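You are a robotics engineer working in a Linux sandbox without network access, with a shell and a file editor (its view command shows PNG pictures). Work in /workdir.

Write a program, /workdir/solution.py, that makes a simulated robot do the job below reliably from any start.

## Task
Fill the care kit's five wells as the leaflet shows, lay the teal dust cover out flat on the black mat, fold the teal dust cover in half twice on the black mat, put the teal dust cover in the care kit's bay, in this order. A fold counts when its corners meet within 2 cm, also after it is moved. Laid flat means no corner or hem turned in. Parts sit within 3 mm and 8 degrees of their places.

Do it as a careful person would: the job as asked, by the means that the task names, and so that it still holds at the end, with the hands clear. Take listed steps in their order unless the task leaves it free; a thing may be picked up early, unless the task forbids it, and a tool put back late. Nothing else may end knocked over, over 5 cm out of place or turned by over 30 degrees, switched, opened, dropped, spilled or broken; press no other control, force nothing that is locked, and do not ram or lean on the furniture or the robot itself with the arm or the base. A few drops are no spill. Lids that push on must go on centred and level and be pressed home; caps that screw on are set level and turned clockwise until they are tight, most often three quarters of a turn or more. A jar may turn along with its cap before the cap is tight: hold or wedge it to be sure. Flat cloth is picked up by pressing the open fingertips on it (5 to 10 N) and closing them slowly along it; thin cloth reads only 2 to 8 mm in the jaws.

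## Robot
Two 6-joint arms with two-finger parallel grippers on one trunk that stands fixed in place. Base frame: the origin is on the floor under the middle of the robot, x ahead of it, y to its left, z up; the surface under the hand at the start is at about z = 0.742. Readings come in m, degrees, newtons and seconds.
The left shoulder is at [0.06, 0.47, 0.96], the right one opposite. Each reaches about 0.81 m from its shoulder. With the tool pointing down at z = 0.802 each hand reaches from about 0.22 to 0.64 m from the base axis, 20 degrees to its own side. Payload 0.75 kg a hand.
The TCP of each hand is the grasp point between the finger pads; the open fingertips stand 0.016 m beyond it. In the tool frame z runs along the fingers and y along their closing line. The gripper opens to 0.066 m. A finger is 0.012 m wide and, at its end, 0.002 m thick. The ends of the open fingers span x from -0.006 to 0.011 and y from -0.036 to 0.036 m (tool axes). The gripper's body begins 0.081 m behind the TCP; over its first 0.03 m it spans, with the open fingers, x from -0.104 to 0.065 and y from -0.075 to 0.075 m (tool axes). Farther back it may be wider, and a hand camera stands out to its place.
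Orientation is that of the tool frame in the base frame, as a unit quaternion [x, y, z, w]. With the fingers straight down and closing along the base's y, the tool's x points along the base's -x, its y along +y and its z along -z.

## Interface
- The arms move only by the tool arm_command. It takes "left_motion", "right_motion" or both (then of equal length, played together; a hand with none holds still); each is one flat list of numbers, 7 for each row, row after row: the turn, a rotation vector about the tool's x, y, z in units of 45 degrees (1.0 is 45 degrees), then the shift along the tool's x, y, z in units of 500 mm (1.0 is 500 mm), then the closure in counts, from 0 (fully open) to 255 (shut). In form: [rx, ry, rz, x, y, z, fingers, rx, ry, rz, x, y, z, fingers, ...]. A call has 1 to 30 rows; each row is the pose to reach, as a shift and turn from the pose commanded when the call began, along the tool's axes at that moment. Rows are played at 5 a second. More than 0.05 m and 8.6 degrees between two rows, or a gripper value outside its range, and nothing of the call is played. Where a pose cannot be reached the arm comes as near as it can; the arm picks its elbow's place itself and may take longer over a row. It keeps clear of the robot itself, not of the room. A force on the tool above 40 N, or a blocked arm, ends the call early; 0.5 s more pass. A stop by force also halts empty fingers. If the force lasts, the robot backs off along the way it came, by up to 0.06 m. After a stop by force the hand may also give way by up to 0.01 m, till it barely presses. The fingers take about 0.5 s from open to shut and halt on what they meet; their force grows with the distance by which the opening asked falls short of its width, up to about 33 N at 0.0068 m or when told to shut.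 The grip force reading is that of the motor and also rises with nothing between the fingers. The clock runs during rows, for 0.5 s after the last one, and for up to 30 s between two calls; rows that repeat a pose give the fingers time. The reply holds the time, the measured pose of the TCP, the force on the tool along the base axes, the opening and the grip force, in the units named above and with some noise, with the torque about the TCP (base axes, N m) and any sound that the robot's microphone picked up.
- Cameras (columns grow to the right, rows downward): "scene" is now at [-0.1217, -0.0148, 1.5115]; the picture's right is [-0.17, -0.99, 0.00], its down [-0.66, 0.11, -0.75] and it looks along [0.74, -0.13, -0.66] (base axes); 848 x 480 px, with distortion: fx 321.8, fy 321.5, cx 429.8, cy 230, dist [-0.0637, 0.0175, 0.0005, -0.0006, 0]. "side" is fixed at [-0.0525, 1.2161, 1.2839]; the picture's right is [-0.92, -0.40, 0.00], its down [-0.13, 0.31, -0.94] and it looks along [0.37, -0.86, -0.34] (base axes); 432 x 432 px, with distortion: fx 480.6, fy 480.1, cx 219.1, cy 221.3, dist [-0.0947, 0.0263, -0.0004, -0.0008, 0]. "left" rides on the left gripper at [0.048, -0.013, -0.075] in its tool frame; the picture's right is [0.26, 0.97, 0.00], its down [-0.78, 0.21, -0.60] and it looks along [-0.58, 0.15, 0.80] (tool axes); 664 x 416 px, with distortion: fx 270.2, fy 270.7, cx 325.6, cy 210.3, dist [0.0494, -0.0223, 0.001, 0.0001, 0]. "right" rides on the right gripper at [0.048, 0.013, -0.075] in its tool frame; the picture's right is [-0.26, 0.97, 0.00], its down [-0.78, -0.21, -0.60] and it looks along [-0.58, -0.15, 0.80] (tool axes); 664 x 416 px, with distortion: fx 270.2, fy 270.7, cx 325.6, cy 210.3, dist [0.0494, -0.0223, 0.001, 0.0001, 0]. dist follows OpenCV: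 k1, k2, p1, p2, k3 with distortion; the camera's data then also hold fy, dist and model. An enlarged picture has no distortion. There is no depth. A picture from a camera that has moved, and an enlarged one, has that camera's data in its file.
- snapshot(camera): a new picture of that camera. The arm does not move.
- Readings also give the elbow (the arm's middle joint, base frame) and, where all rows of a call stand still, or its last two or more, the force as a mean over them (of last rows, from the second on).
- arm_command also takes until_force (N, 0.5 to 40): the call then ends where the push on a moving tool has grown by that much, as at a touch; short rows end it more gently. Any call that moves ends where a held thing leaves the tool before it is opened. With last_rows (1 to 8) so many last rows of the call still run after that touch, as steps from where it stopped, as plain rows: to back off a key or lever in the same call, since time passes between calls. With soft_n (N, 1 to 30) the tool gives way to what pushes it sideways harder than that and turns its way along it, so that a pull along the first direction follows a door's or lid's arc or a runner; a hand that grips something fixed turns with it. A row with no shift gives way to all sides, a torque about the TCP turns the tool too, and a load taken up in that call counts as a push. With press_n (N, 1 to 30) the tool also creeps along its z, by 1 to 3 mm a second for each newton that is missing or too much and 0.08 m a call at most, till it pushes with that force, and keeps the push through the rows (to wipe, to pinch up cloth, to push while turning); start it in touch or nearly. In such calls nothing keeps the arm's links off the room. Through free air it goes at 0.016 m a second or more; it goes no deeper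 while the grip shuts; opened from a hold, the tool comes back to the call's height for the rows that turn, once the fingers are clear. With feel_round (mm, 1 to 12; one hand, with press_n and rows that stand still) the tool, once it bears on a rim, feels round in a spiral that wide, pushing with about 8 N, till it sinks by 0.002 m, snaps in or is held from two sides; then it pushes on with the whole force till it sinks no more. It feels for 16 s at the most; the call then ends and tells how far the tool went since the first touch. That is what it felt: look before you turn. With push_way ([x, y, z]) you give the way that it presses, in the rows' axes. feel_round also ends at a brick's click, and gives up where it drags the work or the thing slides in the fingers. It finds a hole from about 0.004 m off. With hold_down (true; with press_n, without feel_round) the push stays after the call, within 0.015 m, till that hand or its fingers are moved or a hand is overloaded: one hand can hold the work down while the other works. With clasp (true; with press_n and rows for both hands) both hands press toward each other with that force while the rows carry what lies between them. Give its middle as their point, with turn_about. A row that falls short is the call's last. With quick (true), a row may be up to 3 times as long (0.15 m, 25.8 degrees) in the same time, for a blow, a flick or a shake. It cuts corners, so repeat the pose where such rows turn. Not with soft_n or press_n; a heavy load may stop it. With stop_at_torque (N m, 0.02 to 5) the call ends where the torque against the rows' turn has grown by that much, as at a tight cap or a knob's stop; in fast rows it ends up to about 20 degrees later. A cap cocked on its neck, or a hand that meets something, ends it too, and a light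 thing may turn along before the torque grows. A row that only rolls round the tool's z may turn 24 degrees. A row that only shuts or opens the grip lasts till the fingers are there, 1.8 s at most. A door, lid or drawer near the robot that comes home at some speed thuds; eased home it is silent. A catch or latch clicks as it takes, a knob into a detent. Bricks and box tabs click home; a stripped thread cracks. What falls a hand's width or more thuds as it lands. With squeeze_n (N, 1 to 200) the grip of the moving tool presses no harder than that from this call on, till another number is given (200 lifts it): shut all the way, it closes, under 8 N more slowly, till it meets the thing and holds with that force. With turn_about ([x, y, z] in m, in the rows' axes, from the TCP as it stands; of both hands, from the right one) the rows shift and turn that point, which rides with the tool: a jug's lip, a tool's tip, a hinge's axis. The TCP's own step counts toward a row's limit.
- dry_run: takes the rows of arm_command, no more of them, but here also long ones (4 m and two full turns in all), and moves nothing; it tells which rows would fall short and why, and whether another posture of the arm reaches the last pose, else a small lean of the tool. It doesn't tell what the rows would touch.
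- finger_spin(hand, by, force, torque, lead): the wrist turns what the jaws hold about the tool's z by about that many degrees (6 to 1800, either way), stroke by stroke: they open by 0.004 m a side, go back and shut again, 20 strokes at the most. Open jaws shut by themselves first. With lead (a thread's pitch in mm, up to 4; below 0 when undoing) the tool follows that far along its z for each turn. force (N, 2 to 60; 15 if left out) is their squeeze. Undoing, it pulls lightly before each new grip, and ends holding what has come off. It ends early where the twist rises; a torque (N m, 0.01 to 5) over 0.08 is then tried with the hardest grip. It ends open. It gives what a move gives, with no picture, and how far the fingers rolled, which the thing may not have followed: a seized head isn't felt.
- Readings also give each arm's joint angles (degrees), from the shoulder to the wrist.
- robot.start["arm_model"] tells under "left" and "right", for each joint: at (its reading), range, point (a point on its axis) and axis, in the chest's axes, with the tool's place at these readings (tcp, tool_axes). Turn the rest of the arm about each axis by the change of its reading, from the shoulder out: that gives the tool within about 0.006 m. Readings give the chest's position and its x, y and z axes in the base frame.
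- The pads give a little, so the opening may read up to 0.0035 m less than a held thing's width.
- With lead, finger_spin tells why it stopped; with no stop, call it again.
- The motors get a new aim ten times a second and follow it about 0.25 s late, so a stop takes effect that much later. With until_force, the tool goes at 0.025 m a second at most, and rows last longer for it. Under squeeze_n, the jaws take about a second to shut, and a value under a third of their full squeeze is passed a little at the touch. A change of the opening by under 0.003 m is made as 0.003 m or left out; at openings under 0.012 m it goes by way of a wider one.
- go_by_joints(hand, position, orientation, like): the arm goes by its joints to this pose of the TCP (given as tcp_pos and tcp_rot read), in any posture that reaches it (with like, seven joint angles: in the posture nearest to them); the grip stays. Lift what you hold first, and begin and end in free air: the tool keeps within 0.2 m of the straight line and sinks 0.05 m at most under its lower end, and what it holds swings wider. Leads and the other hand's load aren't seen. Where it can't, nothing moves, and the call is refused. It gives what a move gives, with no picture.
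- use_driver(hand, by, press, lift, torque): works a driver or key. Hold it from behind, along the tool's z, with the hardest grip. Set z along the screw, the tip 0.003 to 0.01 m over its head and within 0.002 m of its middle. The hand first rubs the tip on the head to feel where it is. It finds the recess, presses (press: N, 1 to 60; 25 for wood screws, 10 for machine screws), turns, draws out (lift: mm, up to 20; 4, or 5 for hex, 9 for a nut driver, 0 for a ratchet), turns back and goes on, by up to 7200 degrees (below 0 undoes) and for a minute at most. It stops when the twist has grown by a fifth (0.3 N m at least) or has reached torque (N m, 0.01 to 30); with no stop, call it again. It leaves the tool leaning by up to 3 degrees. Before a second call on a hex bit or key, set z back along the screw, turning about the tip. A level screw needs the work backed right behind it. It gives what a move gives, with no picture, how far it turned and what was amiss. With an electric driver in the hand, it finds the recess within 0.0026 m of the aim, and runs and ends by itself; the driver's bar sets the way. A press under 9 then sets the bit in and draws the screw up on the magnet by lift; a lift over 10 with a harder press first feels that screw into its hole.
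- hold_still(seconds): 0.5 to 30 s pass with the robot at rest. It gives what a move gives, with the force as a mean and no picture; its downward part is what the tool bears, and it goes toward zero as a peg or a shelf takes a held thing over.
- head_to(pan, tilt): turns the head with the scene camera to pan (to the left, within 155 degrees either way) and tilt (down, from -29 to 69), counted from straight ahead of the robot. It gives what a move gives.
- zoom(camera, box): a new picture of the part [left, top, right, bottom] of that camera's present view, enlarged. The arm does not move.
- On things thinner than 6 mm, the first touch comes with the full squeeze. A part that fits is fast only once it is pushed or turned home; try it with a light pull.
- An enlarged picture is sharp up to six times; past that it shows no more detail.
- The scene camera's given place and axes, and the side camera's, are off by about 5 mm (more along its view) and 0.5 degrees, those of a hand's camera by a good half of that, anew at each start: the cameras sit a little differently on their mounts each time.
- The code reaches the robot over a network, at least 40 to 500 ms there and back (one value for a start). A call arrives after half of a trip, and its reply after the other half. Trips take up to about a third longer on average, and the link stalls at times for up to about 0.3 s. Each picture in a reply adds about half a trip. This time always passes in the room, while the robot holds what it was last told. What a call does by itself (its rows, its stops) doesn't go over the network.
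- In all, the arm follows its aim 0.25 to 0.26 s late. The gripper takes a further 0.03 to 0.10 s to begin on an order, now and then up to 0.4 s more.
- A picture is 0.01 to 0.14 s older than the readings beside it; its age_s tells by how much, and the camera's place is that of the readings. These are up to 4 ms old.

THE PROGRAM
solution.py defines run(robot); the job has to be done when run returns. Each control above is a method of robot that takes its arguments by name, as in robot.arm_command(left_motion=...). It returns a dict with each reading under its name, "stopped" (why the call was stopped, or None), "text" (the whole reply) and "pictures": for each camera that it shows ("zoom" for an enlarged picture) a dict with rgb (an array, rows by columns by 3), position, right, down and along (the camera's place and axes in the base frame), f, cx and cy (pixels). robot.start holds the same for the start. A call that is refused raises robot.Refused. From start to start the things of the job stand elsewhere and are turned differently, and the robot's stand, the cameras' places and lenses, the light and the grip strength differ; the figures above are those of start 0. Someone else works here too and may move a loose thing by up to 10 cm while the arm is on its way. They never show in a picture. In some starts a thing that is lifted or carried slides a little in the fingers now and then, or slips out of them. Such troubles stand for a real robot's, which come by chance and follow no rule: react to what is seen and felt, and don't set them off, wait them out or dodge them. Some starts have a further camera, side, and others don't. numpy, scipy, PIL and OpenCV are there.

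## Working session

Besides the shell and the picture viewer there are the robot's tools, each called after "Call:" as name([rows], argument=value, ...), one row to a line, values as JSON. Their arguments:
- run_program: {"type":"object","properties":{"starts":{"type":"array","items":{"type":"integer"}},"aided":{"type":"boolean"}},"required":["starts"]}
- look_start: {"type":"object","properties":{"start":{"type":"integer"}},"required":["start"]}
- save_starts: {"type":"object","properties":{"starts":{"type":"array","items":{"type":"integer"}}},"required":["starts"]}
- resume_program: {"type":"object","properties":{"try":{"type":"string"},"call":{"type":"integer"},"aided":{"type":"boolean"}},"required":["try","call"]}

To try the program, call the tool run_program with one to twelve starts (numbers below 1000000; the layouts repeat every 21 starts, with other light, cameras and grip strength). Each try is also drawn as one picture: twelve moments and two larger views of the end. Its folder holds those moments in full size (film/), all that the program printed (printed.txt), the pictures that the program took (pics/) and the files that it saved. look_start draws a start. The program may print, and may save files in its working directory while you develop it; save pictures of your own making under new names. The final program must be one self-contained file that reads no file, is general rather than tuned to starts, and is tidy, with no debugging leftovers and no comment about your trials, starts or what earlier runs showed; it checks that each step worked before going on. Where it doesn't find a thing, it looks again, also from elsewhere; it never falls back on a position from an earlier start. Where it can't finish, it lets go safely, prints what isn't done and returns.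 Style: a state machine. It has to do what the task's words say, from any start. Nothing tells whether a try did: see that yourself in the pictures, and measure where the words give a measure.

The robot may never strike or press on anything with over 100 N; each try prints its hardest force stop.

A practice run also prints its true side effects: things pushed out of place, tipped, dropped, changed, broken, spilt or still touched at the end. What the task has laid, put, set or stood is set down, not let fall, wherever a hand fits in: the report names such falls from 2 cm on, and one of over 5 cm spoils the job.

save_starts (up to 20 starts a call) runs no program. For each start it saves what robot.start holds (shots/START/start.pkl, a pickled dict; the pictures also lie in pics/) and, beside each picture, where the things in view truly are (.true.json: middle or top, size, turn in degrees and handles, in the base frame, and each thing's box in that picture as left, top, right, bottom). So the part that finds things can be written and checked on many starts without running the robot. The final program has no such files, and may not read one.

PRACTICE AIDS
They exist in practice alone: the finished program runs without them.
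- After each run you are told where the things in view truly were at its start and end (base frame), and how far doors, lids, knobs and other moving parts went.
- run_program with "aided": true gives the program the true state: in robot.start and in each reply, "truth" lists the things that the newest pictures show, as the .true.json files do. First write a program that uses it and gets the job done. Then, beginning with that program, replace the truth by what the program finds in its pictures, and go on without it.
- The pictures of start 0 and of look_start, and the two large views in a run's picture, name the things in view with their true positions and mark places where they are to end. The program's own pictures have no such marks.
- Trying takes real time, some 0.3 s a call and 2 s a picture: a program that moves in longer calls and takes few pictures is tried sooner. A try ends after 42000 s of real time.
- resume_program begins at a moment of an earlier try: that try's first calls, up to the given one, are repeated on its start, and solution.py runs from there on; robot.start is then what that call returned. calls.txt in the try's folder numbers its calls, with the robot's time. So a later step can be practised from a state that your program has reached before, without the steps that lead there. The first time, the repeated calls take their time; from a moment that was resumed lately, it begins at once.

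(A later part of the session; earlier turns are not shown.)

```bash
cd /workdir/dev; cat p1_base.py p6_cloth.py p7_moves.py
```

```text
"""Packs a care kit with two arms: five containers into their wells, then the dust cover, spread and folded, into the bay."""
import collections
import copy
import itertools
import math

import cv2
import numpy as np
from scipy import ndimage
from scipy.optimize import least_squares, minimize
from scipy.spatial.transform import Rotation

HANDS = ("left", "right")
SIDE = {"left": 1.0, "right": -1.0}
OTHER = {"left": "right", "right": "left"}
UP = np.array([0.0, 0.0, 1.0])

MAT_Z = 0.742
TABLE_Z = MAT_Z - 0.002
MAT_HALF = np.array([0.2, 0.25])
TABLE_EDGE = 0.23  # from the middle of the mat toward the robot
FULL_OPENING = 0.066
TIP = np.array([0.003, 0.0, 0.016])  # middle of the fingers' ends, in the tool frame
CAMERA_PLACE = np.array([0.048, 0.0, -0.075])


class Trouble(Exception):
    """A step did not work."""


# ---------------------------------------------------------------- geometry

def unit(v):
    v = np.asarray(v, float)
    return v / np.maximum(np.linalg.norm(v, axis=-1, keepdims=True), 1e-12)


def length(v):
    return np.linalg.norm(v, axis=-1)


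def rot(vector):
    return cv2.Rodrigues(np.asarray(vector, float))[0]


def rotvec(matrix):
    return Rotation.from_matrix(matrix).as_rotvec()


def cross(a, b):
    return a[..., [1, 2, 0]] * b[..., [2, 0, 1]] - a[..., [2, 0, 1]] * b[..., [1, 2, 0]]


def at(xy, z):
    """Points of the plane, set at height z."""
    xy = np.asarray(xy, float)[..., :2]
    return np.concatenate([xy, np.broadcast_to(np.asarray(z, float)[..., None], xy.shape[:-1] + (1,))], -1)


def heading(v):
    return math.degrees(math.atan2(v[1], v[0]))


def way(degrees):
    return np.array([math.cos(math.radians(degrees)), math.sin(math.radians(degrees))])


def wrap(degrees, period=360.0):
    return (degrees + period / 2) % period - period / 2


def normal_of(v):
    """The plane vector turned a quarter turn to the left."""
    v = np.asarray(v, float)
    return np.stack([-v[..., 1], v[..., 0]], -1)


def attitude(azimuth, tilt=0.0, bank=0.0):
    """Tool axes: fingers down, swung by tilt toward the azimuth and by bank to its left; jaws close across it."""
    a, t, b = np.radians([azimuth, tilt, bank])
    return rot([0, 0, a]) @ rot([b, 0, 0]) @ rot([0, -t, 0]) @ np.diag([-1.0, 1.0, -1.0])


class Camera:
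    """One picture, with its lens and pose."""

    def __init__(self, picture):
        self.rgb = picture["rgb"]
        self.pos = np.array(picture["position"], float)
        u, _, v = np.linalg.svd(np.array([picture["right"], picture["down"], picture["along"]], float).T)
        self.axes = u @ v
        self.focal = np.array([picture["f"], picture.get("fy", picture["f"])], float)
        self.centre = np.array([picture["cx"], picture["cy"]], float)
        self.lens = np.array(picture.get("dist", np.zeros(5)), float)
        self.size = np.array(self.rgb.shape[1::-1])

    def placed(self, axes, pos):
        other = copy.copy(self)
        other.axes, other.pos = axes, pos
        return other

    def _distort(self, x, y):
        k1, k2, p1, p2, k3 = self.lens
        r2 = np.minimum(x * x + y * y, 3.0)
        gain = 1 + r2 * (k1 + r2 * (k2 + r2 * k3))
        return x * gain + 2 * p1 * x * y + p2 * (r2 + 2 * x * x), y * gain + p1 * (r2 + 2 * y * y) + 2 * p2 * x * y

    def pixel(self, points):
        local = (np.asarray(points, float) - self.pos) @ self.axes
        depth = np.maximum(local[..., 2], 1e-3)
        return np.stack(self._distort(local[..., 0] / depth, local[..., 1] / depth), -1) * self.focal + self.centre

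    def local_ray(self, pixels):
        seen = (np.asarray(pixels, float) - self.centre) / self.focal
        x, y = seen[..., 0], seen[..., 1]
        for _ in range(6):
            dx, dy = self._distort(x, y)
            x, y = x + seen[..., 0] - dx, y + seen[..., 1] - dy
        return unit(np.stack([x, y, np.ones_like(x)], -1))

    def ray(self, pixels):
        return self.local_ray(pixels) @ self.axes.T

    def ground(self, pixels, z):
        ray = self.ray(pixels)
        return self.pos + ray * ((z - self.pos[2]) / ray[..., 2])[..., None]

    def shows(self, points, margin=0.0):
        pixels = self.pixel(points)
        ahead = (np.asarray(points) - self.pos) @ self.axes[:, 2] > 0.02
        return ahead & (pixels >= margin).all(-1) & (pixels <= self.size - 1 - margin).all(-1)

    def light(self):
        """The picture in linear light."""
        return (self.rgb.astype(np.float32) / 255) ** 2.2


def sample(image, pixels, outside=np.nan, order=1):
    return ndimage.map_coordinates(image, [pixels[..., 1], pixels[..., 0]], order=order, cval=outside, output=float)


class Grid:
    """A raster over the table: rows run along x, columns along y."""

    def __init__(self, low, high, cell):
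        self.low, self.cell = np.asarray(low, float), cell
        self.shape = tuple(np.ceil((np.asarray(high) - self.low) / cell).astype(int))
        self.xy = self.place(np.stack(np.indices(self.shape), -1))

    def place(self, index):
        return self.low + np.asarray(index, float) * self.cell

    def index(self, xy):
        return (np.asarray(xy, float)[..., :2] - self.low) / self.cell

    def read(self, image, xy, outside=0.0, order=0):
        return sample(image, np.atleast_2d(self.index(xy))[..., ::-1], outside, order)

    def view(self, camera, z, image=None):
        """The camera's picture (or an image of its size), laid onto the plane at height z."""
        pixels = camera.pixel(at(self.xy, z)).astype(np.float32)
        return cv2.remap(camera.rgb if image is None else image, pixels[..., 0], pixels[..., 1], cv2.INTER_LINEAR)

    def fill(self, polygon):
        mask = np.zeros(self.shape, np.uint8)
        cv2.fillPoly(mask, [np.round(self.index(polygon)[:, ::-1] * 16).astype(np.int32)], 1, shift=4)
        return mask > 0


# ---------------------------------------------------------------- seeing the cloth

CLOTH = np.array([0.30, 0.44])  # along x and y, once it is laid out
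STRIP, PACKET = CLOTH / [2, 1], CLOTH / 2
HEM_SPAN, DIAGONAL_SPAN = 0.422, 0.485  # between two pinches, when the cloth is taut
CLOTH_Z = MAT_Z + 0.0012

Tip = collections.namedtuple("Tip", "point inward angle clutter")


def teal(camera):
    """Mask of the cloth's colour."""
    red, green, blue = cv2.split(cv2.GaussianBlur(camera.rgb.astype(np.float32), (0, 0), 0.8))
    cyan = np.minimum(green, blue)
    return (cyan - red > 0.24 * cyan + 4) & (abs(green - blue) < 0.55 * (np.maximum(green, blue) - red))


def dark_lines(camera, mask):
    """The thin shadows that hems and folds throw on the cloth below them, from 0 to 1."""
    value = cv2.GaussianBlur(np.log(camera.rgb[..., 1:].astype(np.float32).mean(2) + 3), (0, 0), 1.0)
    xx, yy, xy = (cv2.Sobel(value, -1, dx, dy, ksize=3) / 4 for dx, dy in ((2, 0), (0, 2), (1, 1)))
    ridge = (xx + yy) / 2 + np.hypot((xx - yy) / 2, xy)
    within = cv2.erode(mask.astype(np.uint8), np.ones((5, 5), np.uint8)) > 0
    grain = max(float(np.median(ridge[within])), 0.002) if within.any() else 1.0
    return cv2.dilate(np.clip(ridge / (3 * grain) - 1, 0, 1) * within, np.ones((3, 3), np.uint8))


class Outline:
    """The cloth's silhouette and the lines within it, laid onto the mat's plane."""

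    def __init__(self, camera, contour, z):
        self.cut_off = bool(((contour < 2) | (contour > camera.size - 3)).any())
        points = camera.ground(ndimage.gaussian_filter1d(contour, 1.0, axis=0, mode="wrap"), z)[:, :2]
        if cv2.contourArea(points.astype(np.float32), True) < 0:
            points = points[::-1]
        closed = np.vstack([points, points[:1]])
        run = np.r_[0, np.cumsum(length(np.diff(closed, axis=0)))]
        marks = np.arange(0, run[-1], 0.001)
        self.points = np.c_[np.interp(marks, run, closed[:, 0]), np.interp(marks, run, closed[:, 1])]
        self.area = cv2.contourArea(points.astype(np.float32))
        self.grid = Grid(points.min(0) - 0.06, points.max(0) + 0.06, 0.001)
        self.mask = self.grid.fill(points)
        self.centre = self.grid.xy[self.mask].mean(0)
        self.depth = self.grid.cell * (ndimage.distance_transform_edt(self.mask) - ndimage.distance_transform_edt(~self.mask))
        seen = cv2.fillPoly(np.zeros(camera.rgb.shape[:2], np.uint8), [contour.astype(np.int32)], 1)
        self.lines = self.grid.view(camera, z, dark_lines(camera, seen))
        self.tips = self.find_tips()

    def inside(self, xy):
        """How far inside the silhouette these points lie; below zero outside."""
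        return self.grid.read(self.depth, xy, -0.06, 1)

    def find_tips(self):
        """The places where the silhouette comes to a point."""
        def opening_angle(reach):
            ahead, behind = (np.roll(self.points, k, 0) - self.points for k in (-reach, reach))
            angle = np.arctan2((normal_of(ahead) * behind).sum(1), (ahead * behind).sum(1)) % (2 * np.pi)
            return np.degrees(angle), unit(unit(ahead) + unit(behind))

        wide, inward = opening_angle(25)
        angle = 0.6 * wide + 0.4 * opening_angle(8)[0]
        tips = []
        for i in np.flatnonzero((angle == ndimage.minimum_filter1d(angle, 51, mode="wrap")) & (angle < 150)):
            near = self.mask & (length(self.grid.xy - self.points[i]) < 0.035)
            tips.append(Tip(self.points[i], inward[i], angle[i], float(self.lines[near].mean()) if near.any() else 1.0))
        return tips

    def hem_between(self, start, end):
        """The likeliest hem from one point to another: the share of it that shows, and its length."""
        along, offsets = np.linspace(start, end, int(length(end - start) / 0.004)), np.arange(-0.06, 0.0601, 0.002)
        step = length(along[1] - along[0])
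        places = along[:, None] + offsets[:, None] * normal_of(unit(end - start))
        shows = np.maximum(self.grid.read(self.lines, places, 0.0, 1), abs(self.inside(places)) < 0.003)
        moves = np.arange(-2, 3)
        detour = 2 * (np.hypot(1, moves * 0.002 / step) - 1)
        cost, origins = abs(offsets) * 1000, []
        for row in shows[1:]:
            options = np.array([np.roll(np.r_[cost, [1e3] * 2], move)[:-2] for move in moves]) + detour[:, None]
            origins.append(moves[options.argmin(0)])
            cost = options.min(0) + 1 - row
        path = [int(np.argmin(cost + abs(offsets) * 1000))]
        for origin in reversed(origins):
            path.append(path[-1] - origin[path[-1]])
        path = np.array(path[::-1])
        rise = np.diff(ndimage.gaussian_filter1d(offsets[path], 2, mode="nearest"))
        return float(shows[np.arange(len(path)), path].mean()), float(np.hypot(step, rise).sum())

    def long_hems(self):
        """Pairs of tips that look like the ends of a long hem, as (doubt, left tip, right tip), best first."""
        found = []
        for one, two in itertools.combinations([tip for tip in self.tips if tip.angle < 135], 2):
            if CLOTH[1] - 0.09 < length(one.point - two.point) < CLOTH[1] + 0.025:
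                share, span = self.hem_between(one.point, two.point)
                ends = sum(2 * tip.clutter + max(0.0, tip.angle - 100) / 100 for tip in (one, two))
                far_side = (one.point[0] + two.point[0]) / 2 > self.centre[0] + 0.02
                doubt = 4 * (1 - share) + 20 * max(0.0, abs(span - CLOTH[1] + 0.005) - 0.01) + ends + 0.3 * far_side
                found.append((doubt, *sorted((one, two), key=lambda tip: -tip.point[1])))
        return sorted(found, key=lambda hem: hem[0])

    def box(self):
        """Corners of the tightest rectangle: near left, far left, far right, near right."""
        corners = cv2.boxPoints(cv2.minAreaRect(self.points.astype(np.float32))).astype(float)
        return corners[[np.argmax(corners @ way(direction)) for direction in (135, 45, -45, -135)]]

    def rectangle(self):
        """Middle of the tightest rectangle, the direction of its long sides, and its width and length."""
        middle, sides, turn = cv2.minAreaRect(self.points.astype(np.float32))
        return np.array(middle), way(turn if sides[0] > sides[1] else turn + 90), np.sort(sides)

    def edge(self, point, direction):
        """Where the silhouette ends along the direction, near this point."""
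        steps = np.arange(-0.05, 0.05, 0.0005)
        within = steps[self.inside(point + steps[:, None] * direction) > 0]
        if not len(within):
            raise Trouble("the dust cover does not lie as it should")
        return point + direction * within.max()

    def corners(self):
        """The silhouette's outermost points toward the corners of its box."""
        box = self.box()
        outward = unit(box - np.roll(box, 1, 0)) + unit(box - np.roll(box, -1, 0))
        return self.points[np.argmax(self.points @ outward.T, 0)]

    def hem_corners(self):
        """The corners as the hems near them point to them; a curled tip does not mislead here."""
        box = self.box()
        ways = np.stack([unit(box - np.roll(box, turn, 0)) for turn in (1, -1)], 1)
        return np.array([sum(out * (self.edge(corner - 0.055 * other, out) @ out) for out, other in (pair, pair[::-1]))
                         for corner, pair in zip(self.corners(), ways)])

    def outer_corner(self, near, along, out):
        """Where the outermost of the stacked hems meet, near this point; along and out are their outward ways."""
        end = self.edge(near - 0.04 * out, along) @ along
        flank = self.points[(abs(self.points @ along - end + 0.012) < 0.02) & (abs((self.points - near) @ out) < 0.06)]
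        if not len(flank):
            raise Trouble("the dust cover does not lie as it should")
        return along * end + out * (flank @ out).max()

    def tip_at(self, point):
        near = self.grid.xy[self.mask & (length(self.grid.xy - point) < 0.035)]
        return Tip(point, unit(near.mean(0) - point), 360 * len(near) * self.grid.cell ** 2 / (math.pi * 0.035 ** 2), 0.0)

    def bite(self, spot, jaw_way, widest):
        """Middle and opening of jaws that close through the spot: astride the cloth, or else across its nearer edge."""
        steps, direction = np.arange(-0.06, 0.0601, 0.001), way(jaw_way)
        lines = spot + steps[:, None, None] * direction + np.array([[-0.006], [0.0], [0.006]]) * normal_of(direction)
        free = (self.inside(lines) < 0).all(1)
        low, high = max(steps[free & (steps < 0)], default=-0.06), min(steps[free & (steps > 0)], default=0.06)
        if high - low < 0.052:
            return spot + direction * (low + high) / 2, min(high - low + 0.018, 0.064)
        edge, sign = (low, 1) if -low < high else (high, -1)
        return spot + direction * (edge + sign * (widest / 2 - 0.007)), widest


def find_cloth(camera, z=CLOTH_Z):
    mask = cv2.morphologyEx(teal(camera).astype(np.uint8), cv2.MORPH_OPEN, np.ones((2, 2), np.uint8))
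    mask = cv2.morphologyEx(mask, cv2.MORPH_CLOSE, np.ones((3, 3), np.uint8))
    contours = [c[:, 0].astype(float) for c in cv2.findContours(mask, cv2.RETR_EXTERNAL, cv2.CHAIN_APPROX_NONE)[0]
                if len(c) > 20]
    contours = [c for c in contours if (camera.ray(c)[:, 2] < -0.2).all() and camera.ground(c, z)[:, 0].min() < 0.8]
    if not contours:
        return None
    outline = Outline(camera, max(contours, key=lambda c: cv2.contourArea(c.astype(np.float32))), z)
    return outline if outline.area > 0.003 else None


def hem_band(camera, near, out):
    """Where the lowest hem runs near this point, and how much of it the hem above leaves bare."""
    steps = np.arange(-0.04, 0.03, 0.00025)
    places = near + steps[:, None, None] * out + np.linspace(-0.016, 0.016, 17)[:, None] * normal_of(out)
    pixels = camera.pixel(at(places, MAT_Z + 0.002))
    covered = steps[sample(teal(camera).astype(np.float32), pixels, 0.0).mean(1) > 0.5]
    if len(covered) < 20:
        raise Trouble("the dust cover does not lie as it should")
    shade = np.log(sample(camera.rgb[..., 1], pixels, 0.0) + 3).mean(1)
    dips = ndimage.gaussian_filter1d(shade, 3, order=2) * (abs(covered.max() - 0.016 - steps) < 0.0125)
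    return near + covered.max() * out, covered.max() - steps[dips.argmax()] if dips.max() > 0.0012 else 0.0


def finger_lead(camera, plan, out):
    """How far the open fingertips, which touch the cloth, stand out beyond its upper hem."""
    edge, bare = hem_band(camera, plan.point, out)
    steps, aside = np.arange(-0.02, -0.0015, 0.00025), np.linspace(-0.005, 0.005, 21)
    cloth, leads = teal(camera).astype(np.float32), []
    for side in (-1, 1):
        places = edge + steps[:, None, None] * out + (side * plan.opening / 2 + aside)[:, None] * normal_of(out)
        hidden = (sample(cloth, camera.pixel(at(places, MAT_Z + 0.002)), 0.0) < 0.5).any(1)
        leads.append(steps[np.argmin(np.r_[hidden[:-1], False])] + bare)
    return np.array(leads)

# ---------------------------------------------------------------- handling the containers

SQUEEZE = 24.0

# the hand, how high on the item and how deep it grips, its axes there and at the goal, the goal, and whether that is a well
Move = collections.namedtuple("Move", "name height depth take put goal packs")


def swing_onto(start, end):
    """The shortest turn that takes one direction onto another."""
    normal = cross(start, end)
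    return rot(unit(normal) * math.atan2(length(normal), start @ end))


def stands(place):
    return place.axis[2] > 0.8


def grip_pose(place, axes, height, depth):
    """The pose in which the fingers reach so deep past the item's axis, at this height on it."""
    return tip_pose(place.foot + height * place.axis + depth * axes[:, 2], axes)


def best_grip(arm, place, tilt, height, depth, opening, blocks):
    """The best axes for a hand that is tilted so far against the item's axis: (cost, axes) or None."""
    options, frame = [], swing_onto(UP, place.axis)
    for azimuth in heading(place.axis) + np.arange(0, 360, 15):
        axes = frame @ attitude(azimuth, tilt)
        pose = grip_pose(place, axes, height, depth)
        swing, stretch = wrap(azimuth_of(axes) - arm.bearing(pose[0])), arm.stretch(*pose)
        if axes[2, 2] < -0.55 and abs(axes[2, 1]) < 0.2 and abs(swing) < 140 and 0.24 < stretch < 0.583:
            gap = hand_gap(pose, opening, blocks)
            if gap > 0.003:
                view = least_gap(blocks, np.linspace(place.foot, pose[0] + axes @ CAMERA_PLACE + 0.03 * UP, 12))
                cost = (8 * (1 + axes[2, 2]) + (swing / 90) ** 2 + 60 * max(stretch - 0.565, 0)
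                        + 200 * max(0.016 - gap, 0) + 150 * np.clip(0.012 - view, 0, 0.02))
                options.append((cost, axes, pose))
    for cost, axes, pose in sorted(options, key=lambda option: option[0]):
        q = arm.posture(*pose)
        if q is not None and abs(q[5]) < 2.6 and q[4] > 0.3 and forearm_gap(arm, q, blocks) > 0.01:
            return cost, axes
    return None


def clear_opening(item, packs=False):
    return min(2 * item.radius + (0.009 if packs else 0.022), FULL_OPENING)


def plan_move(arms, item, place, goal, blocks, packs=False):
    """The best way for one of these arms to take the item from its place to the goal; or None."""
    if stands(place):
        tilts, height, depth = range(0, 30 if packs else 50, 10), item.grip, 0.007
    else:
        tilts = (-45, 45, -36, 36, -54, 54) if stands(goal) else (-90, 90, -70, 70, -55, 55)
        height, depth = item.height / 2, min(item.radius - 0.004, 0.01)
    moves = []
    for arm, tilt in itertools.product(arms, tilts):
        take = best_grip(arm, place, tilt, height, depth, clear_opening(item), blocks)
        put = take and best_grip(arm, goal, tilt, height, depth, clear_opening(item, packs), blocks)
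        if put:
            moves.append((take[0] + put[0], Move(arm.name, height, depth, take[1], put[1], goal, packs)))
    return min(moves, key=lambda move: move[0])[1] if moves else None


def grips(arm, item):
    return abs(arm.opening - 2 * item.radius + 0.001) < 0.006


class Load:
    """An item in a hand: its place in the tool's frame, and how its near side looks from the hand camera."""

    def __init__(self, arm, item, place, camera):
        self.arm, self.item = arm, item
        pos, axes = arm.pose
        self.foot, self.axis = (place.foot - pos) @ axes * [1, 0, 1], unit(place.axis @ axes * [1, 0, 1])
        self.facing = unit(cross(cross(self.axis, CAMERA_PLACE - self.foot), self.axis))
        self.marks = self.markings(camera, self.foot, self.axis, self.facing)

    @property
    def place(self):
        pos, axes = self.arm.pose
        return Place(pos + axes @ self.foot, axes @ self.axis)

    @property
    def points(self):
        return hull_points(self.item, Place(self.foot, self.axis))

    def held(self):
        return grips(self.arm, self.item)

    def pose_for(self, place, axes):
        """The tool's pose, with axes near these, that brings the item to this place."""
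        axes = swing_onto(axes @ self.axis, place.axis) @ axes
        return place.foot - axes @ self.foot, axes

    def markings(self, camera, feet, axis, facing):
        """The changes of shade along lines up the item's near side, for each of these places of its foot."""
        pos, axes = self.arm.pose
        angles = np.radians(np.linspace(-50, 50, 15))[:, None, None]
        lines = (self.item.radius * (np.cos(angles) * facing + np.sin(angles) * cross(axis, facing))
                 + np.outer(np.arange(0.003, self.item.rings[-1][0] + 0.004, 0.001), axis))
        shades = sample(np.log(camera.rgb.min(2) + 20.0), camera.pixel(pos + (feet[..., None, None, :] + lines) @ axes.T), 0.0)
        changes = np.tanh(8 * ndimage.gaussian_filter1d(shades, 1.0, order=1, mode="nearest"))
        return unit(changes.reshape(*feet.shape[:-1], -1))

    def review(self, camera):
        """Finds out from the hand's picture how the item has slid in the fingers; True if it has swung in them."""
        options, slides, pivot = [], np.arange(-0.024, 0.0241, 0.0005), TIP - [0.0, 0.0, 0.007]
        for swing in (degrees for degrees in range(-45, 46) if not 0 < abs(degrees) < 5):
            turn = rot([0.0, math.radians(swing), 0.0])
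            feet = pivot + (self.foot - pivot + np.outer(slides, self.axis)) @ turn.T
            match = self.markings(camera, feet, turn @ self.axis, turn @ self.facing) @ self.marks - 3 * abs(slides)
            options.append((match.max() - 0.12 * bool(swing), feet[match.argmax()], turn, swing))
        match, foot, turn, swing = max(options, key=lambda option: option[0])
        hook("review", self, match, foot, swing)
        if match > 0.4:
            self.foot, self.axis, self.facing = foot, turn @ self.axis, turn @ self.facing
        return match > 0.4 and swing != 0
```

```bash
cd /workdir/dev; cat p2_arm.py p7_pinch.py p7_stroke.py
```

```text
# ---------------------------------------------------------------- arms

JOINTS = [0, 1, 3, 4, 5, 6]
WRIST_BACK = 0.2  # from the TCP back to the wrist
ELBOW_STRAIGHT = math.radians(11)


class Arm:
    """Kinematics of one arm, as its motors read it and as it truly stands.

    The fit holds: six joint offsets, a turn and a shift of the arm's foot, a turn and a shift of the
    hand camera on its mount, and the flex of elbow and wrist under the arm's weight.
    """

    FIT_MEAN = np.r_[np.zeros(18), -0.001, -0.002]
    FIT_SPREAD = np.r_[[0.02, 0.01, 0.01, 0.06, 0.02, 0.02], [0.008] * 3, [0.008] * 3, [0.004] * 3, [0.002] * 3,
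                       0.0005, 0.001]

    def __init__(self, name, start):
        model, chest = start["arm_model"][name], np.array(start["chest position"], float)
        frame = np.array(start["chest axes"], float).T
        self.name = name
        self.zero = np.radians(np.array(model["at"], float)[JOINTS])
        self.limits = np.radians(np.array(model["range"], float)[JOINTS])
        self.points = np.array(model["point"], float)[JOINTS] @ frame.T + chest
        self.axes = unit(np.array(model["axis"], float)[JOINTS]) @ frame.T
        self.tcp = frame @ model["tcp"] + chest
        self.tool = Rotation.from_matrix(frame @ np.array(model["tool_axes"], float).T).as_matrix()
        self.shoulder = self.points[1]
        self.fit = self.FIT_MEAN.copy()
        self.grip = 0.0
        self.read(start)
        self.aim, self.adrift = self.q.copy(), True

    def read(self, reply):
        rough = np.radians(np.array(reply[self.name + "_joint angles"], float)[JOINTS])
        self.read_pos = np.array(reply[self.name + "_tcp_pos"], float)
        pos, axes, points, ways = self.chain(rough)
        shift = self.jacobian(pos, points, ways)[:3]
        self.q = rough + shift.T @ np.linalg.solve(shift @ shift.T + 1e-3 * np.eye(3), self.read_pos - pos)
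        self.read_axes = self.chain(self.q)[1]
        self.opening = reply[self.name + "_width"]
        self.force = np.array(reply[self.name + "_wrist_force"], float)

    def chain(self, q):
        """Tool pose, joint places and joint axes for the joint angles q."""
        turn, shift = np.eye(3), np.zeros(3)
        points, ways = np.empty((6, 3)), np.empty((6, 3))
        for j in range(6):
            points[j], ways[j] = turn @ self.points[j] + shift, turn @ self.axes[j]
            turn = turn @ rot(self.axes[j] * (q[j] - self.zero[j]))
            shift = points[j] - turn @ self.points[j]
        return turn @ self.tcp + shift, turn @ self.tool, points, ways

    @staticmethod
    def jacobian(pos, points, ways):
        return np.vstack([cross(ways, pos - points).T, ways.T])

    @staticmethod
    def load(pos, points, ways):
        """Rough torque of the arm's own weight on each joint."""
        middles = np.array([points[1] + points[2], points[2] + points[4], points[4] + pos]) / 2
        carried = np.array([[1, 1, 1], [1, 1, 1], [0, 1, 1], [0, 0, 1], [0, 0, 1], [0, 0, 1]]) * [7.8, 7.8, 8.8]
        lever = carried @ middles - carried.sum(1)[:, None] * points
        return lever[:, 0] * ways[:, 1] - lever[:, 1] * ways[:, 0]

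    def true_chain(self, q, fit=None):
        fit = self.fit if fit is None else fit
        pos, _, points, ways = self.chain(q)
        flex = self.load(pos, points, ways) * [0, 0, fit[18], 0, fit[19], 0]
        pos, axes, points, ways = self.chain(q + fit[:6] + flex)
        turn = rot(fit[6:9])
        shift = self.shoulder + fit[9:12] - turn @ self.shoulder
        return turn @ pos + shift, turn @ axes, points @ turn.T + shift, ways @ turn.T

    @property
    def pose(self):
        return self.true_chain(self.q)[:2]

    @property
    def tip(self):
        pos, axes = self.pose
        return pos + axes @ TIP

    def camera_pose(self, q, mount, fit=None):
        """True pose of the hand camera, whose stated place in the tool frame is mount."""
        fit = self.fit if fit is None else fit
        pos, axes = self.true_chain(q, fit)[:2]
        return axes @ rot(fit[12:15]) @ mount[0], pos + axes @ (mount[1] + fit[15:18])

    def solve(self, pos, axes, q):
        """Joint readings, near q, at which the tool truly has this pose; None where it is out of reach."""
        q = np.array(q, float)
        for _ in range(25):
            now, now_axes, points, ways = self.true_chain(q)
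            error = np.r_[pos - now, cv2.Rodrigues(axes @ now_axes.T)[0].ravel()]
            if abs(error).max() < 5e-5:
                free = (q > self.limits[:, 0] + 0.05).all() and (q < self.limits[:, 1] - 0.05).all()
                return q if free and q[2] > ELBOW_STRAIGHT + 0.15 else None
            jac = self.jacobian(now, points, ways)
            step = np.linalg.solve(jac.T @ jac + 1e-6 * np.eye(6), jac.T @ error)
            q += step * min(1.0, 0.4 / abs(step).max())
        return None

    def nearest(self, pos, axes, q):
        """Joint readings for a pose close to that at q; q itself if the pose is just out of reach."""
        solved = self.solve(pos, axes, q)
        return q if solved is None else solved

    def stretch(self, pos, axes):
        """Distance from the shoulder to the wrist, with a surcharge for a low wrist; beyond 0.59 it is out of reach."""
        wrist = pos - WRIST_BACK * axes[:, 2] - self.shoulder - self.fit[9:12]
        return length(wrist) + 0.27 * max(-wrist[2], 0.0)

    def bearing(self, pos):
        return heading(np.asarray(pos)[:2] - self.shoulder[:2])

    def guess(self, pos, axes):
        """Joint angles near the pose, with the elbow up and the forearm not rolled."""
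        side, wrist = SIDE[self.name], pos - WRIST_BACK * axes[:, 2] - self.shoulder
        bearing = heading(wrist)
        half = math.acos(min(length(wrist) / 0.606, 0.99))
        rise = math.atan2(wrist[2], length(wrist[:2]))
        lift, bend = math.pi / 2 - rise - half - ELBOW_STRAIGHT, 2 * half + ELBOW_STRAIGHT
        tilt = math.atan2(axes[:2, 2] @ way(bearing), -axes[2, 2])
        roll = wrap(heading(axes[:2, 1]) - 90 - bearing)
        return np.array([-side * math.radians(bearing), lift, bend, 0.0, math.pi - lift - bend - tilt,
                         side * math.radians(roll)])

    def posture(self, pos, axes):
        """Joint readings for the pose, or None."""
        if not 0.2 < self.stretch(pos, axes) < 0.6:
            return None
        return self.solve(pos, axes, self.guess(pos, axes))

    def play(self, q):
        """How far each joint sags beyond its aim, and how far friction lets it trail."""
        pos, _, points, ways = self.chain(q)
        load = self.load(pos, points, ways)
        sag = np.array([0, 0.18 * load[1], 0.1 * load[2], 0, 0, 0])
        trail = np.array([0.16, 0.35 + 0.1 * abs(load[1]), 0.45, 0.22, 0.25, 0.25])
        return np.radians(sag), np.radians(trail)


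def tip_pose(tip, axes):
    """The tool pose that puts the fingers' ends at tip."""
    return np.asarray(tip, float) - axes @ TIP, axes


def blend(start, goal, share):
    """The pose part of the way between two poses."""
    return start[0] + (goal[0] - start[0]) * share, start[1] @ rot(rotvec(start[1].T @ goal[1]) * share)


def counts(opening):
    return float(np.clip(255 * (1 - opening / FULL_OPENING), 0, 255))


class Rig:
    """The robot's controls, in true coordinates and with the joints' sag and friction made up for."""

    def __init__(self, robot):
        self.robot = robot
        self.arms = {name: Arm(name, robot.start) for name in HANDS}
        self.stopped = None
        self.head_turn, self.head_shift = np.eye(3), np.zeros(3)
        self.head = None

    def __getitem__(self, name):
        return self.arms[name]

    def note(self, reply):
        for arm in self.arms.values():
            arm.read(reply)
        self.stopped = reply["stopped"] or ("out of reach" if "out of reach" in reply.get("text", "") else None)
        return reply

    def wait(self, seconds):
        self.note(self.robot.hold_still(seconds=seconds))

    def jump(self, name, q):
        """Goes to a posture by the joints, in free air; after it the arm's aim is known exactly."""
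        arm = self[name]
        aim = q - arm.play(q)[0]
        pos, axes = arm.chain(aim)[:2]
        like = np.insert(np.degrees(aim), 2, 0.0)
        self.note(self.robot.go_by_joints(hand=name, position=pos.tolist(), like=like.tolist(),
                                          orientation=Rotation.from_matrix(axes).as_quat().tolist()))
        arm.aim, arm.adrift = aim, False

    def arrive(self, postures):
        """Checks, in free air, that the hands have come to the ends of these tracks, and sets them right if not."""
        for name, track in postures.items():
            arm, limit = self[name], self[name].play(track[-1])[1] + 0.028
            if (abs(arm.q - track[-1]) > limit).any():
                hook("astray", self, name, track[-1])
                self.jump(name, track[-1])
                if (abs(arm.q - track[-1]) > 1.5 * limit).any():
                    raise Trouble(f"the {name} hand is held up on its way")

    def motion(self, name, rows):
        """Rows of joint aims and a grip, in the form that the robot takes."""
        origin, frame = self[name].chain(self[name].aim)[:2]
        poses = [self[name].chain(row)[:2] for row in rows]
        return np.ravel([np.r_[np.degrees(rotvec(frame.T @ axes)) / 45, (pos - origin) @ frame / 0.5, row[6]]
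                         for (pos, axes), row in zip(poses, rows)]).tolist()

    def send(self, tracks, **options):
        """Plays rows of joint aims and a grip, one list for each hand. False if the robot stopped early."""
        rows = {name: [np.r_[self[name].aim, self[name].grip]] for name in tracks}
        for k in range(len(next(iter(tracks.values())))):
            parts = 1
            for name, track in tracks.items():
                before, after = self[name].chain(rows[name][-1]), self[name].chain(track[k])
                turn = math.degrees(length(rotvec(before[1].T @ after[1])))
                parts = max(parts, math.ceil(length(after[0] - before[0]) / 0.048), math.ceil(turn / 8.3))
            for name, track in tracks.items():
                rows[name] += list(np.linspace(rows[name][-1], track[k], parts + 1)[1:])
        total = len(next(iter(rows.values()))) - 1
        size = math.ceil(total / math.ceil(total / 30))
        for first in range(1, total + 1, size):
            motions = {name + "_motion": self.motion(name, track[first:first + size]) for name, track in rows.items()}
            reply = self.note(self.robot.arm_command(**motions, **options))
            for name, track in rows.items():
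                last = track[first:first + size][-1]
                self[name].aim, self[name].grip = last[:6], last[6]
            if self.stopped:
                for arm in (self[name] for name in (HANDS if reply["stopped"] else rows)):
                    arm.aim, arm.adrift = arm.q - arm.play(arm.q)[0], True
                return False
        return True

    def trace(self, paths, speed, spin, begin=None):
        """Joint readings, row by row, that take each hand along its path of poses; the hands keep in step."""
        postures = {name: [begin[name] if begin else self[name].q] for name in paths}
        now = {name: self[name].true_chain(postures[name][0])[:2] for name in paths}
        legs = len(next(iter(paths.values())))
        spans = []
        for leg in range(legs):
            span = 1e-6
            for name, path in paths.items():
                start, goal = path[leg - 1] if leg else now[name], path[leg]
                span = max(span, length(goal[0] - start[0]) / speed,
                           math.degrees(length(rotvec(start[1].T @ goal[1]))) / spin)
            spans.append(span)
        times = np.r_[0, np.cumsum(spans)]
        for moment in np.linspace(0, times[-1], max(1, math.ceil(times[-1] / 0.2)) + 1)[1:]:
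            leg = min(int(np.searchsorted(times, moment)) - 1, legs - 1)
            for name, path in paths.items():
                pose = blend(path[leg - 1] if leg else now[name], path[leg], (moment - times[leg]) / spans[leg])
                q = self[name].solve(*pose, postures[name][-1])
                if q is None:
                    raise Trouble(f"the {name} hand cannot reach {np.round(pose[0], 3)}")
                postures[name].append(q)
        return postures

    def aims(self, name, postures, opening=None):
        """Rows that lead each joint by as much as it will trail."""
        arm, rows = self[name], []
        grips = np.linspace(arm.grip, arm.grip if opening is None else counts(opening), len(postures))[1:]
        for before, q, closure in zip(postures, postures[1:], grips):
            sag, trail = arm.play(q)
            rows.append(np.r_[q - sag + trail * np.clip((q - before) / 0.0008, -1, 1), closure])
        return rows

    def move(self, paths, speed=0.18, spin=36.0, opening=None, **options):
        """Takes hands along straight legs through the given true poses. False if the robot stopped early."""
        return self.follow(self.trace(paths, speed, spin), opening, **options)

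    def follow(self, postures, opening=None, **options):
        openings = opening if isinstance(opening, dict) else dict.fromkeys(postures, opening)
        return self.send({name: self.aims(name, track, openings[name]) for name, track in postures.items()}, **options)

    def creep(self, name, goal, rows=1):
        """Rows to a near goal that lead each joint by as much as it trails now, if it goes on the same way."""
        arm = self[name]
        q = arm.solve(*goal, arm.q)
        if q is None:
            raise Trouble(f"the {name} hand cannot reach {np.round(goal[0], 3)}")
        sag, trail = arm.play(arm.q)
        error = q - arm.q
        lead = (arm.aim + sag - arm.q) * np.sign(error)
        lead = np.where(lead > 0.5 * trail, np.minimum(lead, 2 * trail), 0.85 * trail) * np.sign(error)
        return [np.r_[np.where(abs(error) > 0.0006, step - arm.play(step)[0] + lead, arm.aim), arm.grip]
                for step in np.linspace(arm.q, q, rows + 1)[1:]]

    def settle(self, goals, within=0.0008, tries=4):
        """Works off what is left between the hands and their goals, in free air."""
        for _ in range(tries):
            tracks = {name: self.creep(name, (pos, axes)) for name, (pos, axes) in goals.items()
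                      if length(self[name].pose[0] - pos) > within or length(rotvec(self[name].pose[1].T @ axes)) > 0.012}
            if not tracks or not self.send(tracks):
                return

    def jaws(self, names, opening, rows=1, **options):
        """Changes the opening over so many rows while the arms hold their aims."""
        tracks = {name: [np.r_[self[name].aim, closure]
                         for closure in np.linspace(self[name].grip, counts(opening), rows + 1)[1:]] for name in names}
        return self.send(tracks, **options)
< truncated lines 301-364 >
...    return tip_pose(at(centre, MAT_Z + level + rise), attitude(self.azimuth, self.tilt, math.degrees(bank)))

    def shut(self):
        """Where the fingers meet."""
        return self.point + self.still * way(self.azimuth + 90) * self.opening / 2


def azimuth_of(axes):
    return heading(axes[:, 1]) - 90


def upright(arm, tip, azimuth):
    """The pose with the fingers' ends at tip, as upright as the reach and as near the azimuth as the wrist allows."""
    bearing = arm.bearing(tip)
    return leaned(arm, np.asarray(tip, float), attitude(bearing + np.clip(wrap(azimuth - bearing), -120, 120)))


def pinch_options(arm, point, jaw_way, opening, layers, still, blocks, cost=0.0):
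    """The ways, best first, in which the arm can pinch with jaws that close along jaw_way."""
    options = []
    for flip in (1, -1):
        azimuth = jaw_way - 90 * flip
        swing = wrap(azimuth - arm.bearing(point))
        for tilt in (-40, -34, -28, -20, -10, 0, 10, 20, 28, 34, 40) if abs(swing) < 165 else ():
            plan = Pinch(point, azimuth, tilt, opening, layers[::flip], still * flip)
            stretch = [arm.stretch(*plan.pose(0.0, width)) for width in (opening, 0.0)]
            plan.cost = cost + (tilt / 25) ** 2 + (swing / 80) ** 2 + max(0, max(stretch) - 0.57) * 80
            if min(stretch) > 0.24 and max(stretch) < 0.588:
                options.append(plan)
    for plan in sorted(options, key=lambda plan: plan.cost):
        if hand_gap(plan.pose(), opening, blocks) > 0.005:
            q = arm.posture(*plan.pose())
            if q is not None and abs(q[5]) < 2.88 and q[4] > 0.3 and forearm_gap(arm, q, blocks) > 0.01:
                yield plan


def plan_pinch(arm, outline, spot, jaw_way, blocks, weight, facing):
    """The best way for this arm to pinch the cloth at the spot, with jaws closing about along jaw_way; or None.

    If facing is a point, the hand's azimuth has to be toward it.
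    """
    plans = []
    for off in sorted(range(-60, 61, 10), key=abs):
        cost = weight * (off / 20) ** 2
        if all(cost < plan.cost for plan in plans):
            point, opening = outline.bite(spot, jaw_way + off, 0.056)
            layers = (outline.inside(point + np.outer([-1, 1], way(jaw_way + off)) * opening / 2) > 0).astype(int)
            options = pinch_options(arm, point, jaw_way + off, opening, layers, layers[1] - layers[0], blocks, cost)
            plans += itertools.islice((plan for plan in options
                                       if facing is None or way(plan.azimuth) @ unit(facing[:2] - spot) > -0.1), 1)
    return min(plans, key=lambda plan: plan.cost, default=None)


def plan_tip_pinch(arm, outline, tip, blocks, facing=None):
    """A pinch astride a pointed tip, or across the edge of a blunt one."""
    pointed = tip.angle < 118
    spot = tip.point + tip.inward * (0.022 if tip.angle < 85 else 0.016)
    return plan_pinch(arm, outline, spot, heading(tip.inward) + 90 * pointed, blocks, 1.0 if pointed else 0.3, facing)


def holds(arm):
    return arm.grip > 250 and arm.opening > 0.0003


def pressing(arm, q, force, opening):
    """The row that holds the fingertips at this posture and presses them down; it leads the joints past their friction."""
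    pos, _, points, ways = arm.chain(q)
    levers, (sag, trail) = Arm.jacobian(pos, points, ways)[2], arm.play(q)
    return np.r_[q - sag - force * levers / STIFFNESS - trail * np.clip(levers / 0.15, -1, 1) * np.clip(force, 0, 1), counts(opening)]


def pinch(rig, plans, blocks, tries=1):
    """Presses the open fingertips down, closes them slowly and lifts a little; returns the hands that hold cloth."""
    travel(rig, {name: plan.pose(0.035) for name, plan in plans.items()}, blocks,
           {name: plan.opening for name, plan in plans.items()})
    empty = dict(plans)
    for left in reversed(range(tries)):
        touch_down(rig, empty)
        gather(rig, empty)
        lift_pinch(rig, empty)
        empty = {name: plan for name, plan in empty.items() if not holds(rig[name])}
        if not empty or not left:
            break
        hook("note", "pinch again", list(empty))
        for name, plan in empty.items():
            plan.opening = min(plan.opening + 0.005, 0.064)
            rig.jaws([name], plan.opening)
    return [name for name in plans if name not in empty]


def touch_down(rig, plans, force=PRESS):
    """Lowers the open fingertips onto the cloth and presses them down."""
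    hook("hover", rig, plans)
    postures = rig.trace({name: [plan.pose()] for name, plan in plans.items()}, 0.035, 36)
    rig.send({name: rig.aims(name, postures[name]) + [pressing(rig[name], postures[name][-1], force, plan.opening)]
              for name, plan in plans.items()})
    hook("down", rig, plans)


def draw_back(rig, plans, shifts):
    """Moves the pressing fingertips, and the top layer with them, by these shifts."""
    starts = {name: rig[name].tip[:2] for name in shifts}
    for _ in range(4):
        tracks = {}
        for name, shift in shifts.items():
            arm, plan = rig[name], plans[name]
            left = length(shift) - (arm.tip[:2] - starts[name]) @ unit(shift)
            for _ in range(3 if left > 0.001 else 0):
                plan.point = plan.point + unit(shift) * left / 3
                tracks.setdefault(name, []).append(pressing(arm, arm.nearest(*plan.pose(), arm.q), 0.6 * PRESS, plan.opening))
        if not tracks:
            return
        rig.send(tracks)


def gather(rig, plans, force=PRESS):
    """Closes the pressing fingertips slowly."""
    tracks = {name: [] for name in plans}
    for name, plan in plans.items():
        q = rig[name].q
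        for share in np.linspace(1, 0, 17)[1:]:
            q = rig[name].nearest(*plan.pose(0.0, share * plan.opening), q)
            tracks[name].append(pressing(rig[name], q, force * (0.4 + 0.5 * share), share * plan.opening))
    done = 0
    for least in range(1, 16, 2):
        if rig.send({name: track[done:] for name, track in tracks.items()}):
            break
        done = max(least, min(int(np.interp(-rig[name].opening, [-plan.opening, 0], [-1, 15])) for name, plan in plans.items()))
    hook("shut", rig, plans)


def lift_pinch(rig, plans, rise=0.035):
    rig.jaws(plans, 0.0)
    for _ in range(3):
        if rig.move({name: [plan.pose(rise, 0.0)] for name, plan in plans.items()}, speed=0.05, opening=0.0):
            break
    hook("lift", rig, plans)


def carry_along(rig, postures, holders=None):
    """Moves hands, of which these or all hold something, and goes on after a stop as long as they still hold it."""
    for _ in range(4):
        arrived = rig.follow(postures)
        if not all(holds(rig[name]) for name in holders or postures):
            raise Slip("the load slipped out of the fingers")
        if arrived:
            return
        done = int(np.argmin(sum(length(np.array(track) - rig[name].q) for name, track in postures.items())))
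        postures = {name: [rig[name].q] + track[min(done + 1, len(track) - 1):] for name, track in postures.items()}
    raise Trouble(f"the hand keeps being stopped: {rig.stopped}")


def carry(rig, paths, speed=0.13):
    carry_along(rig, rig.trace(paths, speed, 36))


def held_path(rig, pinches, steps):
    """Poses that carry what these pinches hold, taut and as one piece, through steps of (place, rise, turn)."""
    middle, paths = np.mean([plan.point for plan in pinches.values()], 0), {}
    for name, plan in pinches.items():
        arm, (pos, axes), paths[name] = rig[name], plan.pose(0.0, 0.0), []
        offset = plan.point - middle + 0.0013 * unit(plan.point - middle)
        for place, rise, turn in steps:
            tip = at(place, (pos + axes @ TIP)[2] + rise) + rot(UP * math.radians(turn)) @ at(offset, 0.0)
            swing = wrap(plan.azimuth - arm.bearing(plan.point)) + turn + arm.bearing(plan.point) - arm.bearing(tip)
            twist = np.clip(swing, -155, 155) - swing
            paths[name].append(leaned(arm, tip, rot(UP * math.radians(turn + twist)) @ axes, 0.585))
    return paths


def let_go(rig, aways, opening=0.03):
    """Opens the jaws, each toward the given direction while its other finger stays put, and lifts them clear."""
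    starts = {}
    for name, away in aways.items():
        axes = rig[name].pose[1]
        shift = axes[:, 1] * float(np.clip(3 * (at(away, 0.0) @ axes[:, 1]), -1, 1)) * opening / 2
        starts[name] = rig[name].tip + at(shift, max(shift[2], 0.0) + 0.001), axes
    rig.move({name: [leaned(rig[name], tip, axes, 0.588)] for name, (tip, axes) in starts.items()}, 0.02, opening=opening)
    rig.move({name: [leaned(rig[name], tip + at(aways[name] * out, up), axes, 0.588) for out, up in ((0.004, 0.025), (0.01, 0.06))]
              for name, (tip, axes) in starts.items()}, speed=0.08, opening=opening)


def flat_axes(side, direction, dip, roll=0.0):
    """Tool axes for a flat grip from the left or the right: one finger above the other, pointing down by dip."""
    return attitude(side * direction, 90 - dip) @ rot([0, 0, -side * math.radians(90 + roll)])


def draw_out(rig, names, opening=0.018):
    """Opens leaning jaws above their lower fingers, and draws them back from the cloth."""
    paths = {}
    for name in names:
        tip, axes = rig[name].tip, rig[name].pose[1]
        tip = tip + axes[:, 1] * np.clip(3 * axes[2, 1], -1, 1) * opening / 2
        paths[name] = [leaned(rig[name], tip - back * axes[:, 2], axes, 0.588) for back in (0.0, 0.07)]
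    rig.move({name: path[:1] for name, path in paths.items()}, 0.02, opening=opening)
    rig.move({name: path[1:] for name, path in paths.items()}, 0.06)


def pointing_in(arm, tip, dip, roll):
    """The pose at tip in which the fingers point across to the other side, as far as the reach allows."""
    for direction in range(-90, -44, 2):
        axes = flat_axes(SIDE[arm.name], direction, dip, roll)
        if arm.stretch(*tip_pose(tip, axes)) < 0.58:
            break
    return leaned(arm, np.asarray(tip), axes, 0.582)


class Stroke:
    """One finger pins the layers down, by bite inside a corner, while the other sweeps along the way out to its tip."""

    def __init__(self, arm, corner, out, bite, layers, steepest, still, tilt):
        self.arm, self.corner, self.out, self.bite = arm, corner, out, bite
        self.steepest, self.still, self.tilt = math.radians(steepest), still, tilt
        self.pin, self.pile = corner - bite * out, min(LAYER * layers, 0.007)
        self.azimuth, self.widest = heading(out) + 90 * still, min(bite + 0.011, 0.062)

    def pose(self, opening, sweeping=0.0, rise=0.0):
        """The pose at this opening, with the sweeping finger so high above the mat, or as near to that as it comes."""
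        bank = float(np.clip(math.atan2(self.pile - sweeping, max(opening, 0.004)), -self.steepest, self.steepest))
        height = self.pile - opening * math.sin(bank) / 2 + 0.002 * abs(math.sin(bank))
        height += 0.005 * abs(math.sin(math.radians(self.tilt))) + rise
        return tip_pose(at(self.pin + self.out * opening * math.cos(bank) / 2, MAT_Z + height),
                        attitude(self.azimuth, self.tilt, self.still * math.degrees(bank)))


def plan_stroke(rig, name, corner, out, bite, layers, blocks, onward=None):
    """The best stroke for this hand at the corner; onward gives the poses that it must then be able to go through."""
    arm, options, bank = rig[name], [], min(6 * layers, 24)
    for off, share, still, tilt in itertools.product(range(-32, 33, 8), (1, 0.75, 0.5), (1, -1), range(-48, 49, 4)):
        stroke = Stroke(arm, corner, way(heading(out) + off), bite, layers, share * bank, still, tilt)
        swing = wrap(stroke.azimuth - arm.bearing(corner))
        if abs(swing) < 165 and arm.stretch(*stroke.pose(0.0)) < 0.588:
            poses = [stroke.pose(opening) for opening in (stroke.widest, 0.015, 0.0)]
            stretch = max(arm.stretch(*pose) for pose in poses)
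            cost = (off / 14) ** 2 + 4 * (1 - share) + (tilt / 25) ** 2 + (swing / 80) ** 2 + 80 * max(stretch - 0.57, 0)
            options += [(cost, stroke, poses)] * bool(stretch < 0.588)
    for bend, (_, stroke, poses) in itertools.product((0.5, 0.3), sorted(options, key=lambda option: option[0])):
        if any(hand_gap(pose, opening, blocks) < 0.004 or least_gap([DECK], pose[0] + BODY_POINTS @ pose[1].T) < 0.02
               for pose, opening in zip(poses, (stroke.widest, 0.015, 0.0))):
            continue
        postures = [arm.posture(*pose) for pose in poses]
        if all(q is not None and abs(q[5]) < 2.88 and q[4] > bend and forearm_gap(arm, q, blocks) > 0.01 for q in postures):
            try:
                if onward is not None:
                    rig.trace({name: onward(stroke)}, 0.2, 60, {name: postures[-1]})
                return stroke
            except Trouble:
                continue
    raise Trouble(f"the {name} hand cannot work at the corner at {np.round(corner, 3)}")


def play_strokes(rig, strokes, keys):
    """Takes the hands through keys of (rows to get there, share of the widest opening, the sweeping finger's
    height over the pinning one or None for on the mat, height of both, force)."""
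    tracks, shares = {}, []
    for name, stroke in strokes.items():
        arm, postures = rig[name], [rig[name].q]
        marks = np.array([(share, 0.0 if over is None else stroke.pile + over, *rest) for _, share, over, *rest in keys])
        steps = np.vstack([np.linspace(a, b, key[0] + 1)[1:] for a, b, key in zip(marks, marks[1:], keys[1:])])
        for share, sweeping, rise, _ in steps:
            q = arm.solve(*stroke.pose(share * stroke.widest, sweeping, rise), postures[-1])
            postures.append(postures[-1] if q is None else q)
        tracks[name], shares = rig.aims(name, postures), steps[:, 0]
        for row, q, (share, _, _, force) in zip(tracks[name], postures[1:], steps):
            pos, _, points, ways = arm.chain(q)
            row[:6] -= force * Arm.jacobian(pos, points, ways)[2] / STIFFNESS
            row[6] = counts(share * stroke.widest)
    done = 0
    while done < len(shares) and not rig.send({name: track[done:] for name, track in tracks.items()}):
        reached = np.mean([rig[name].opening / stroke.widest for name, stroke in strokes.items()])
        done = max(done + 3, int(np.argmin(abs(shares - reached))))


def iron(rig, strokes, blocks):
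    """Pins the cloth with shut fingers and opens them, so that one strokes the corner out flat."""
    travel(rig, {name: stroke.pose(0.0, stroke.pile, 0.04) for name, stroke in strokes.items()}, blocks, 0.0, 0.8)
    play_strokes(rig, strokes, [(0, 0, 0, 0.04, 0), (5, 0, 0, 0, 0), (1, 0, 0, 0, PRESS)])
    play_strokes(rig, strokes, [(0, 0, 0, 0, PRESS), (3, 0.3, 0.003, 0, PRESS), (7, 1, 0.003, 0, PRESS)])
    rig.move({name: [stroke.pose(stroke.widest, stroke.pile, 0.045)] for name, stroke in strokes.items()}, 0.08)
    hook("stroke", rig, strokes, "ironed")
```

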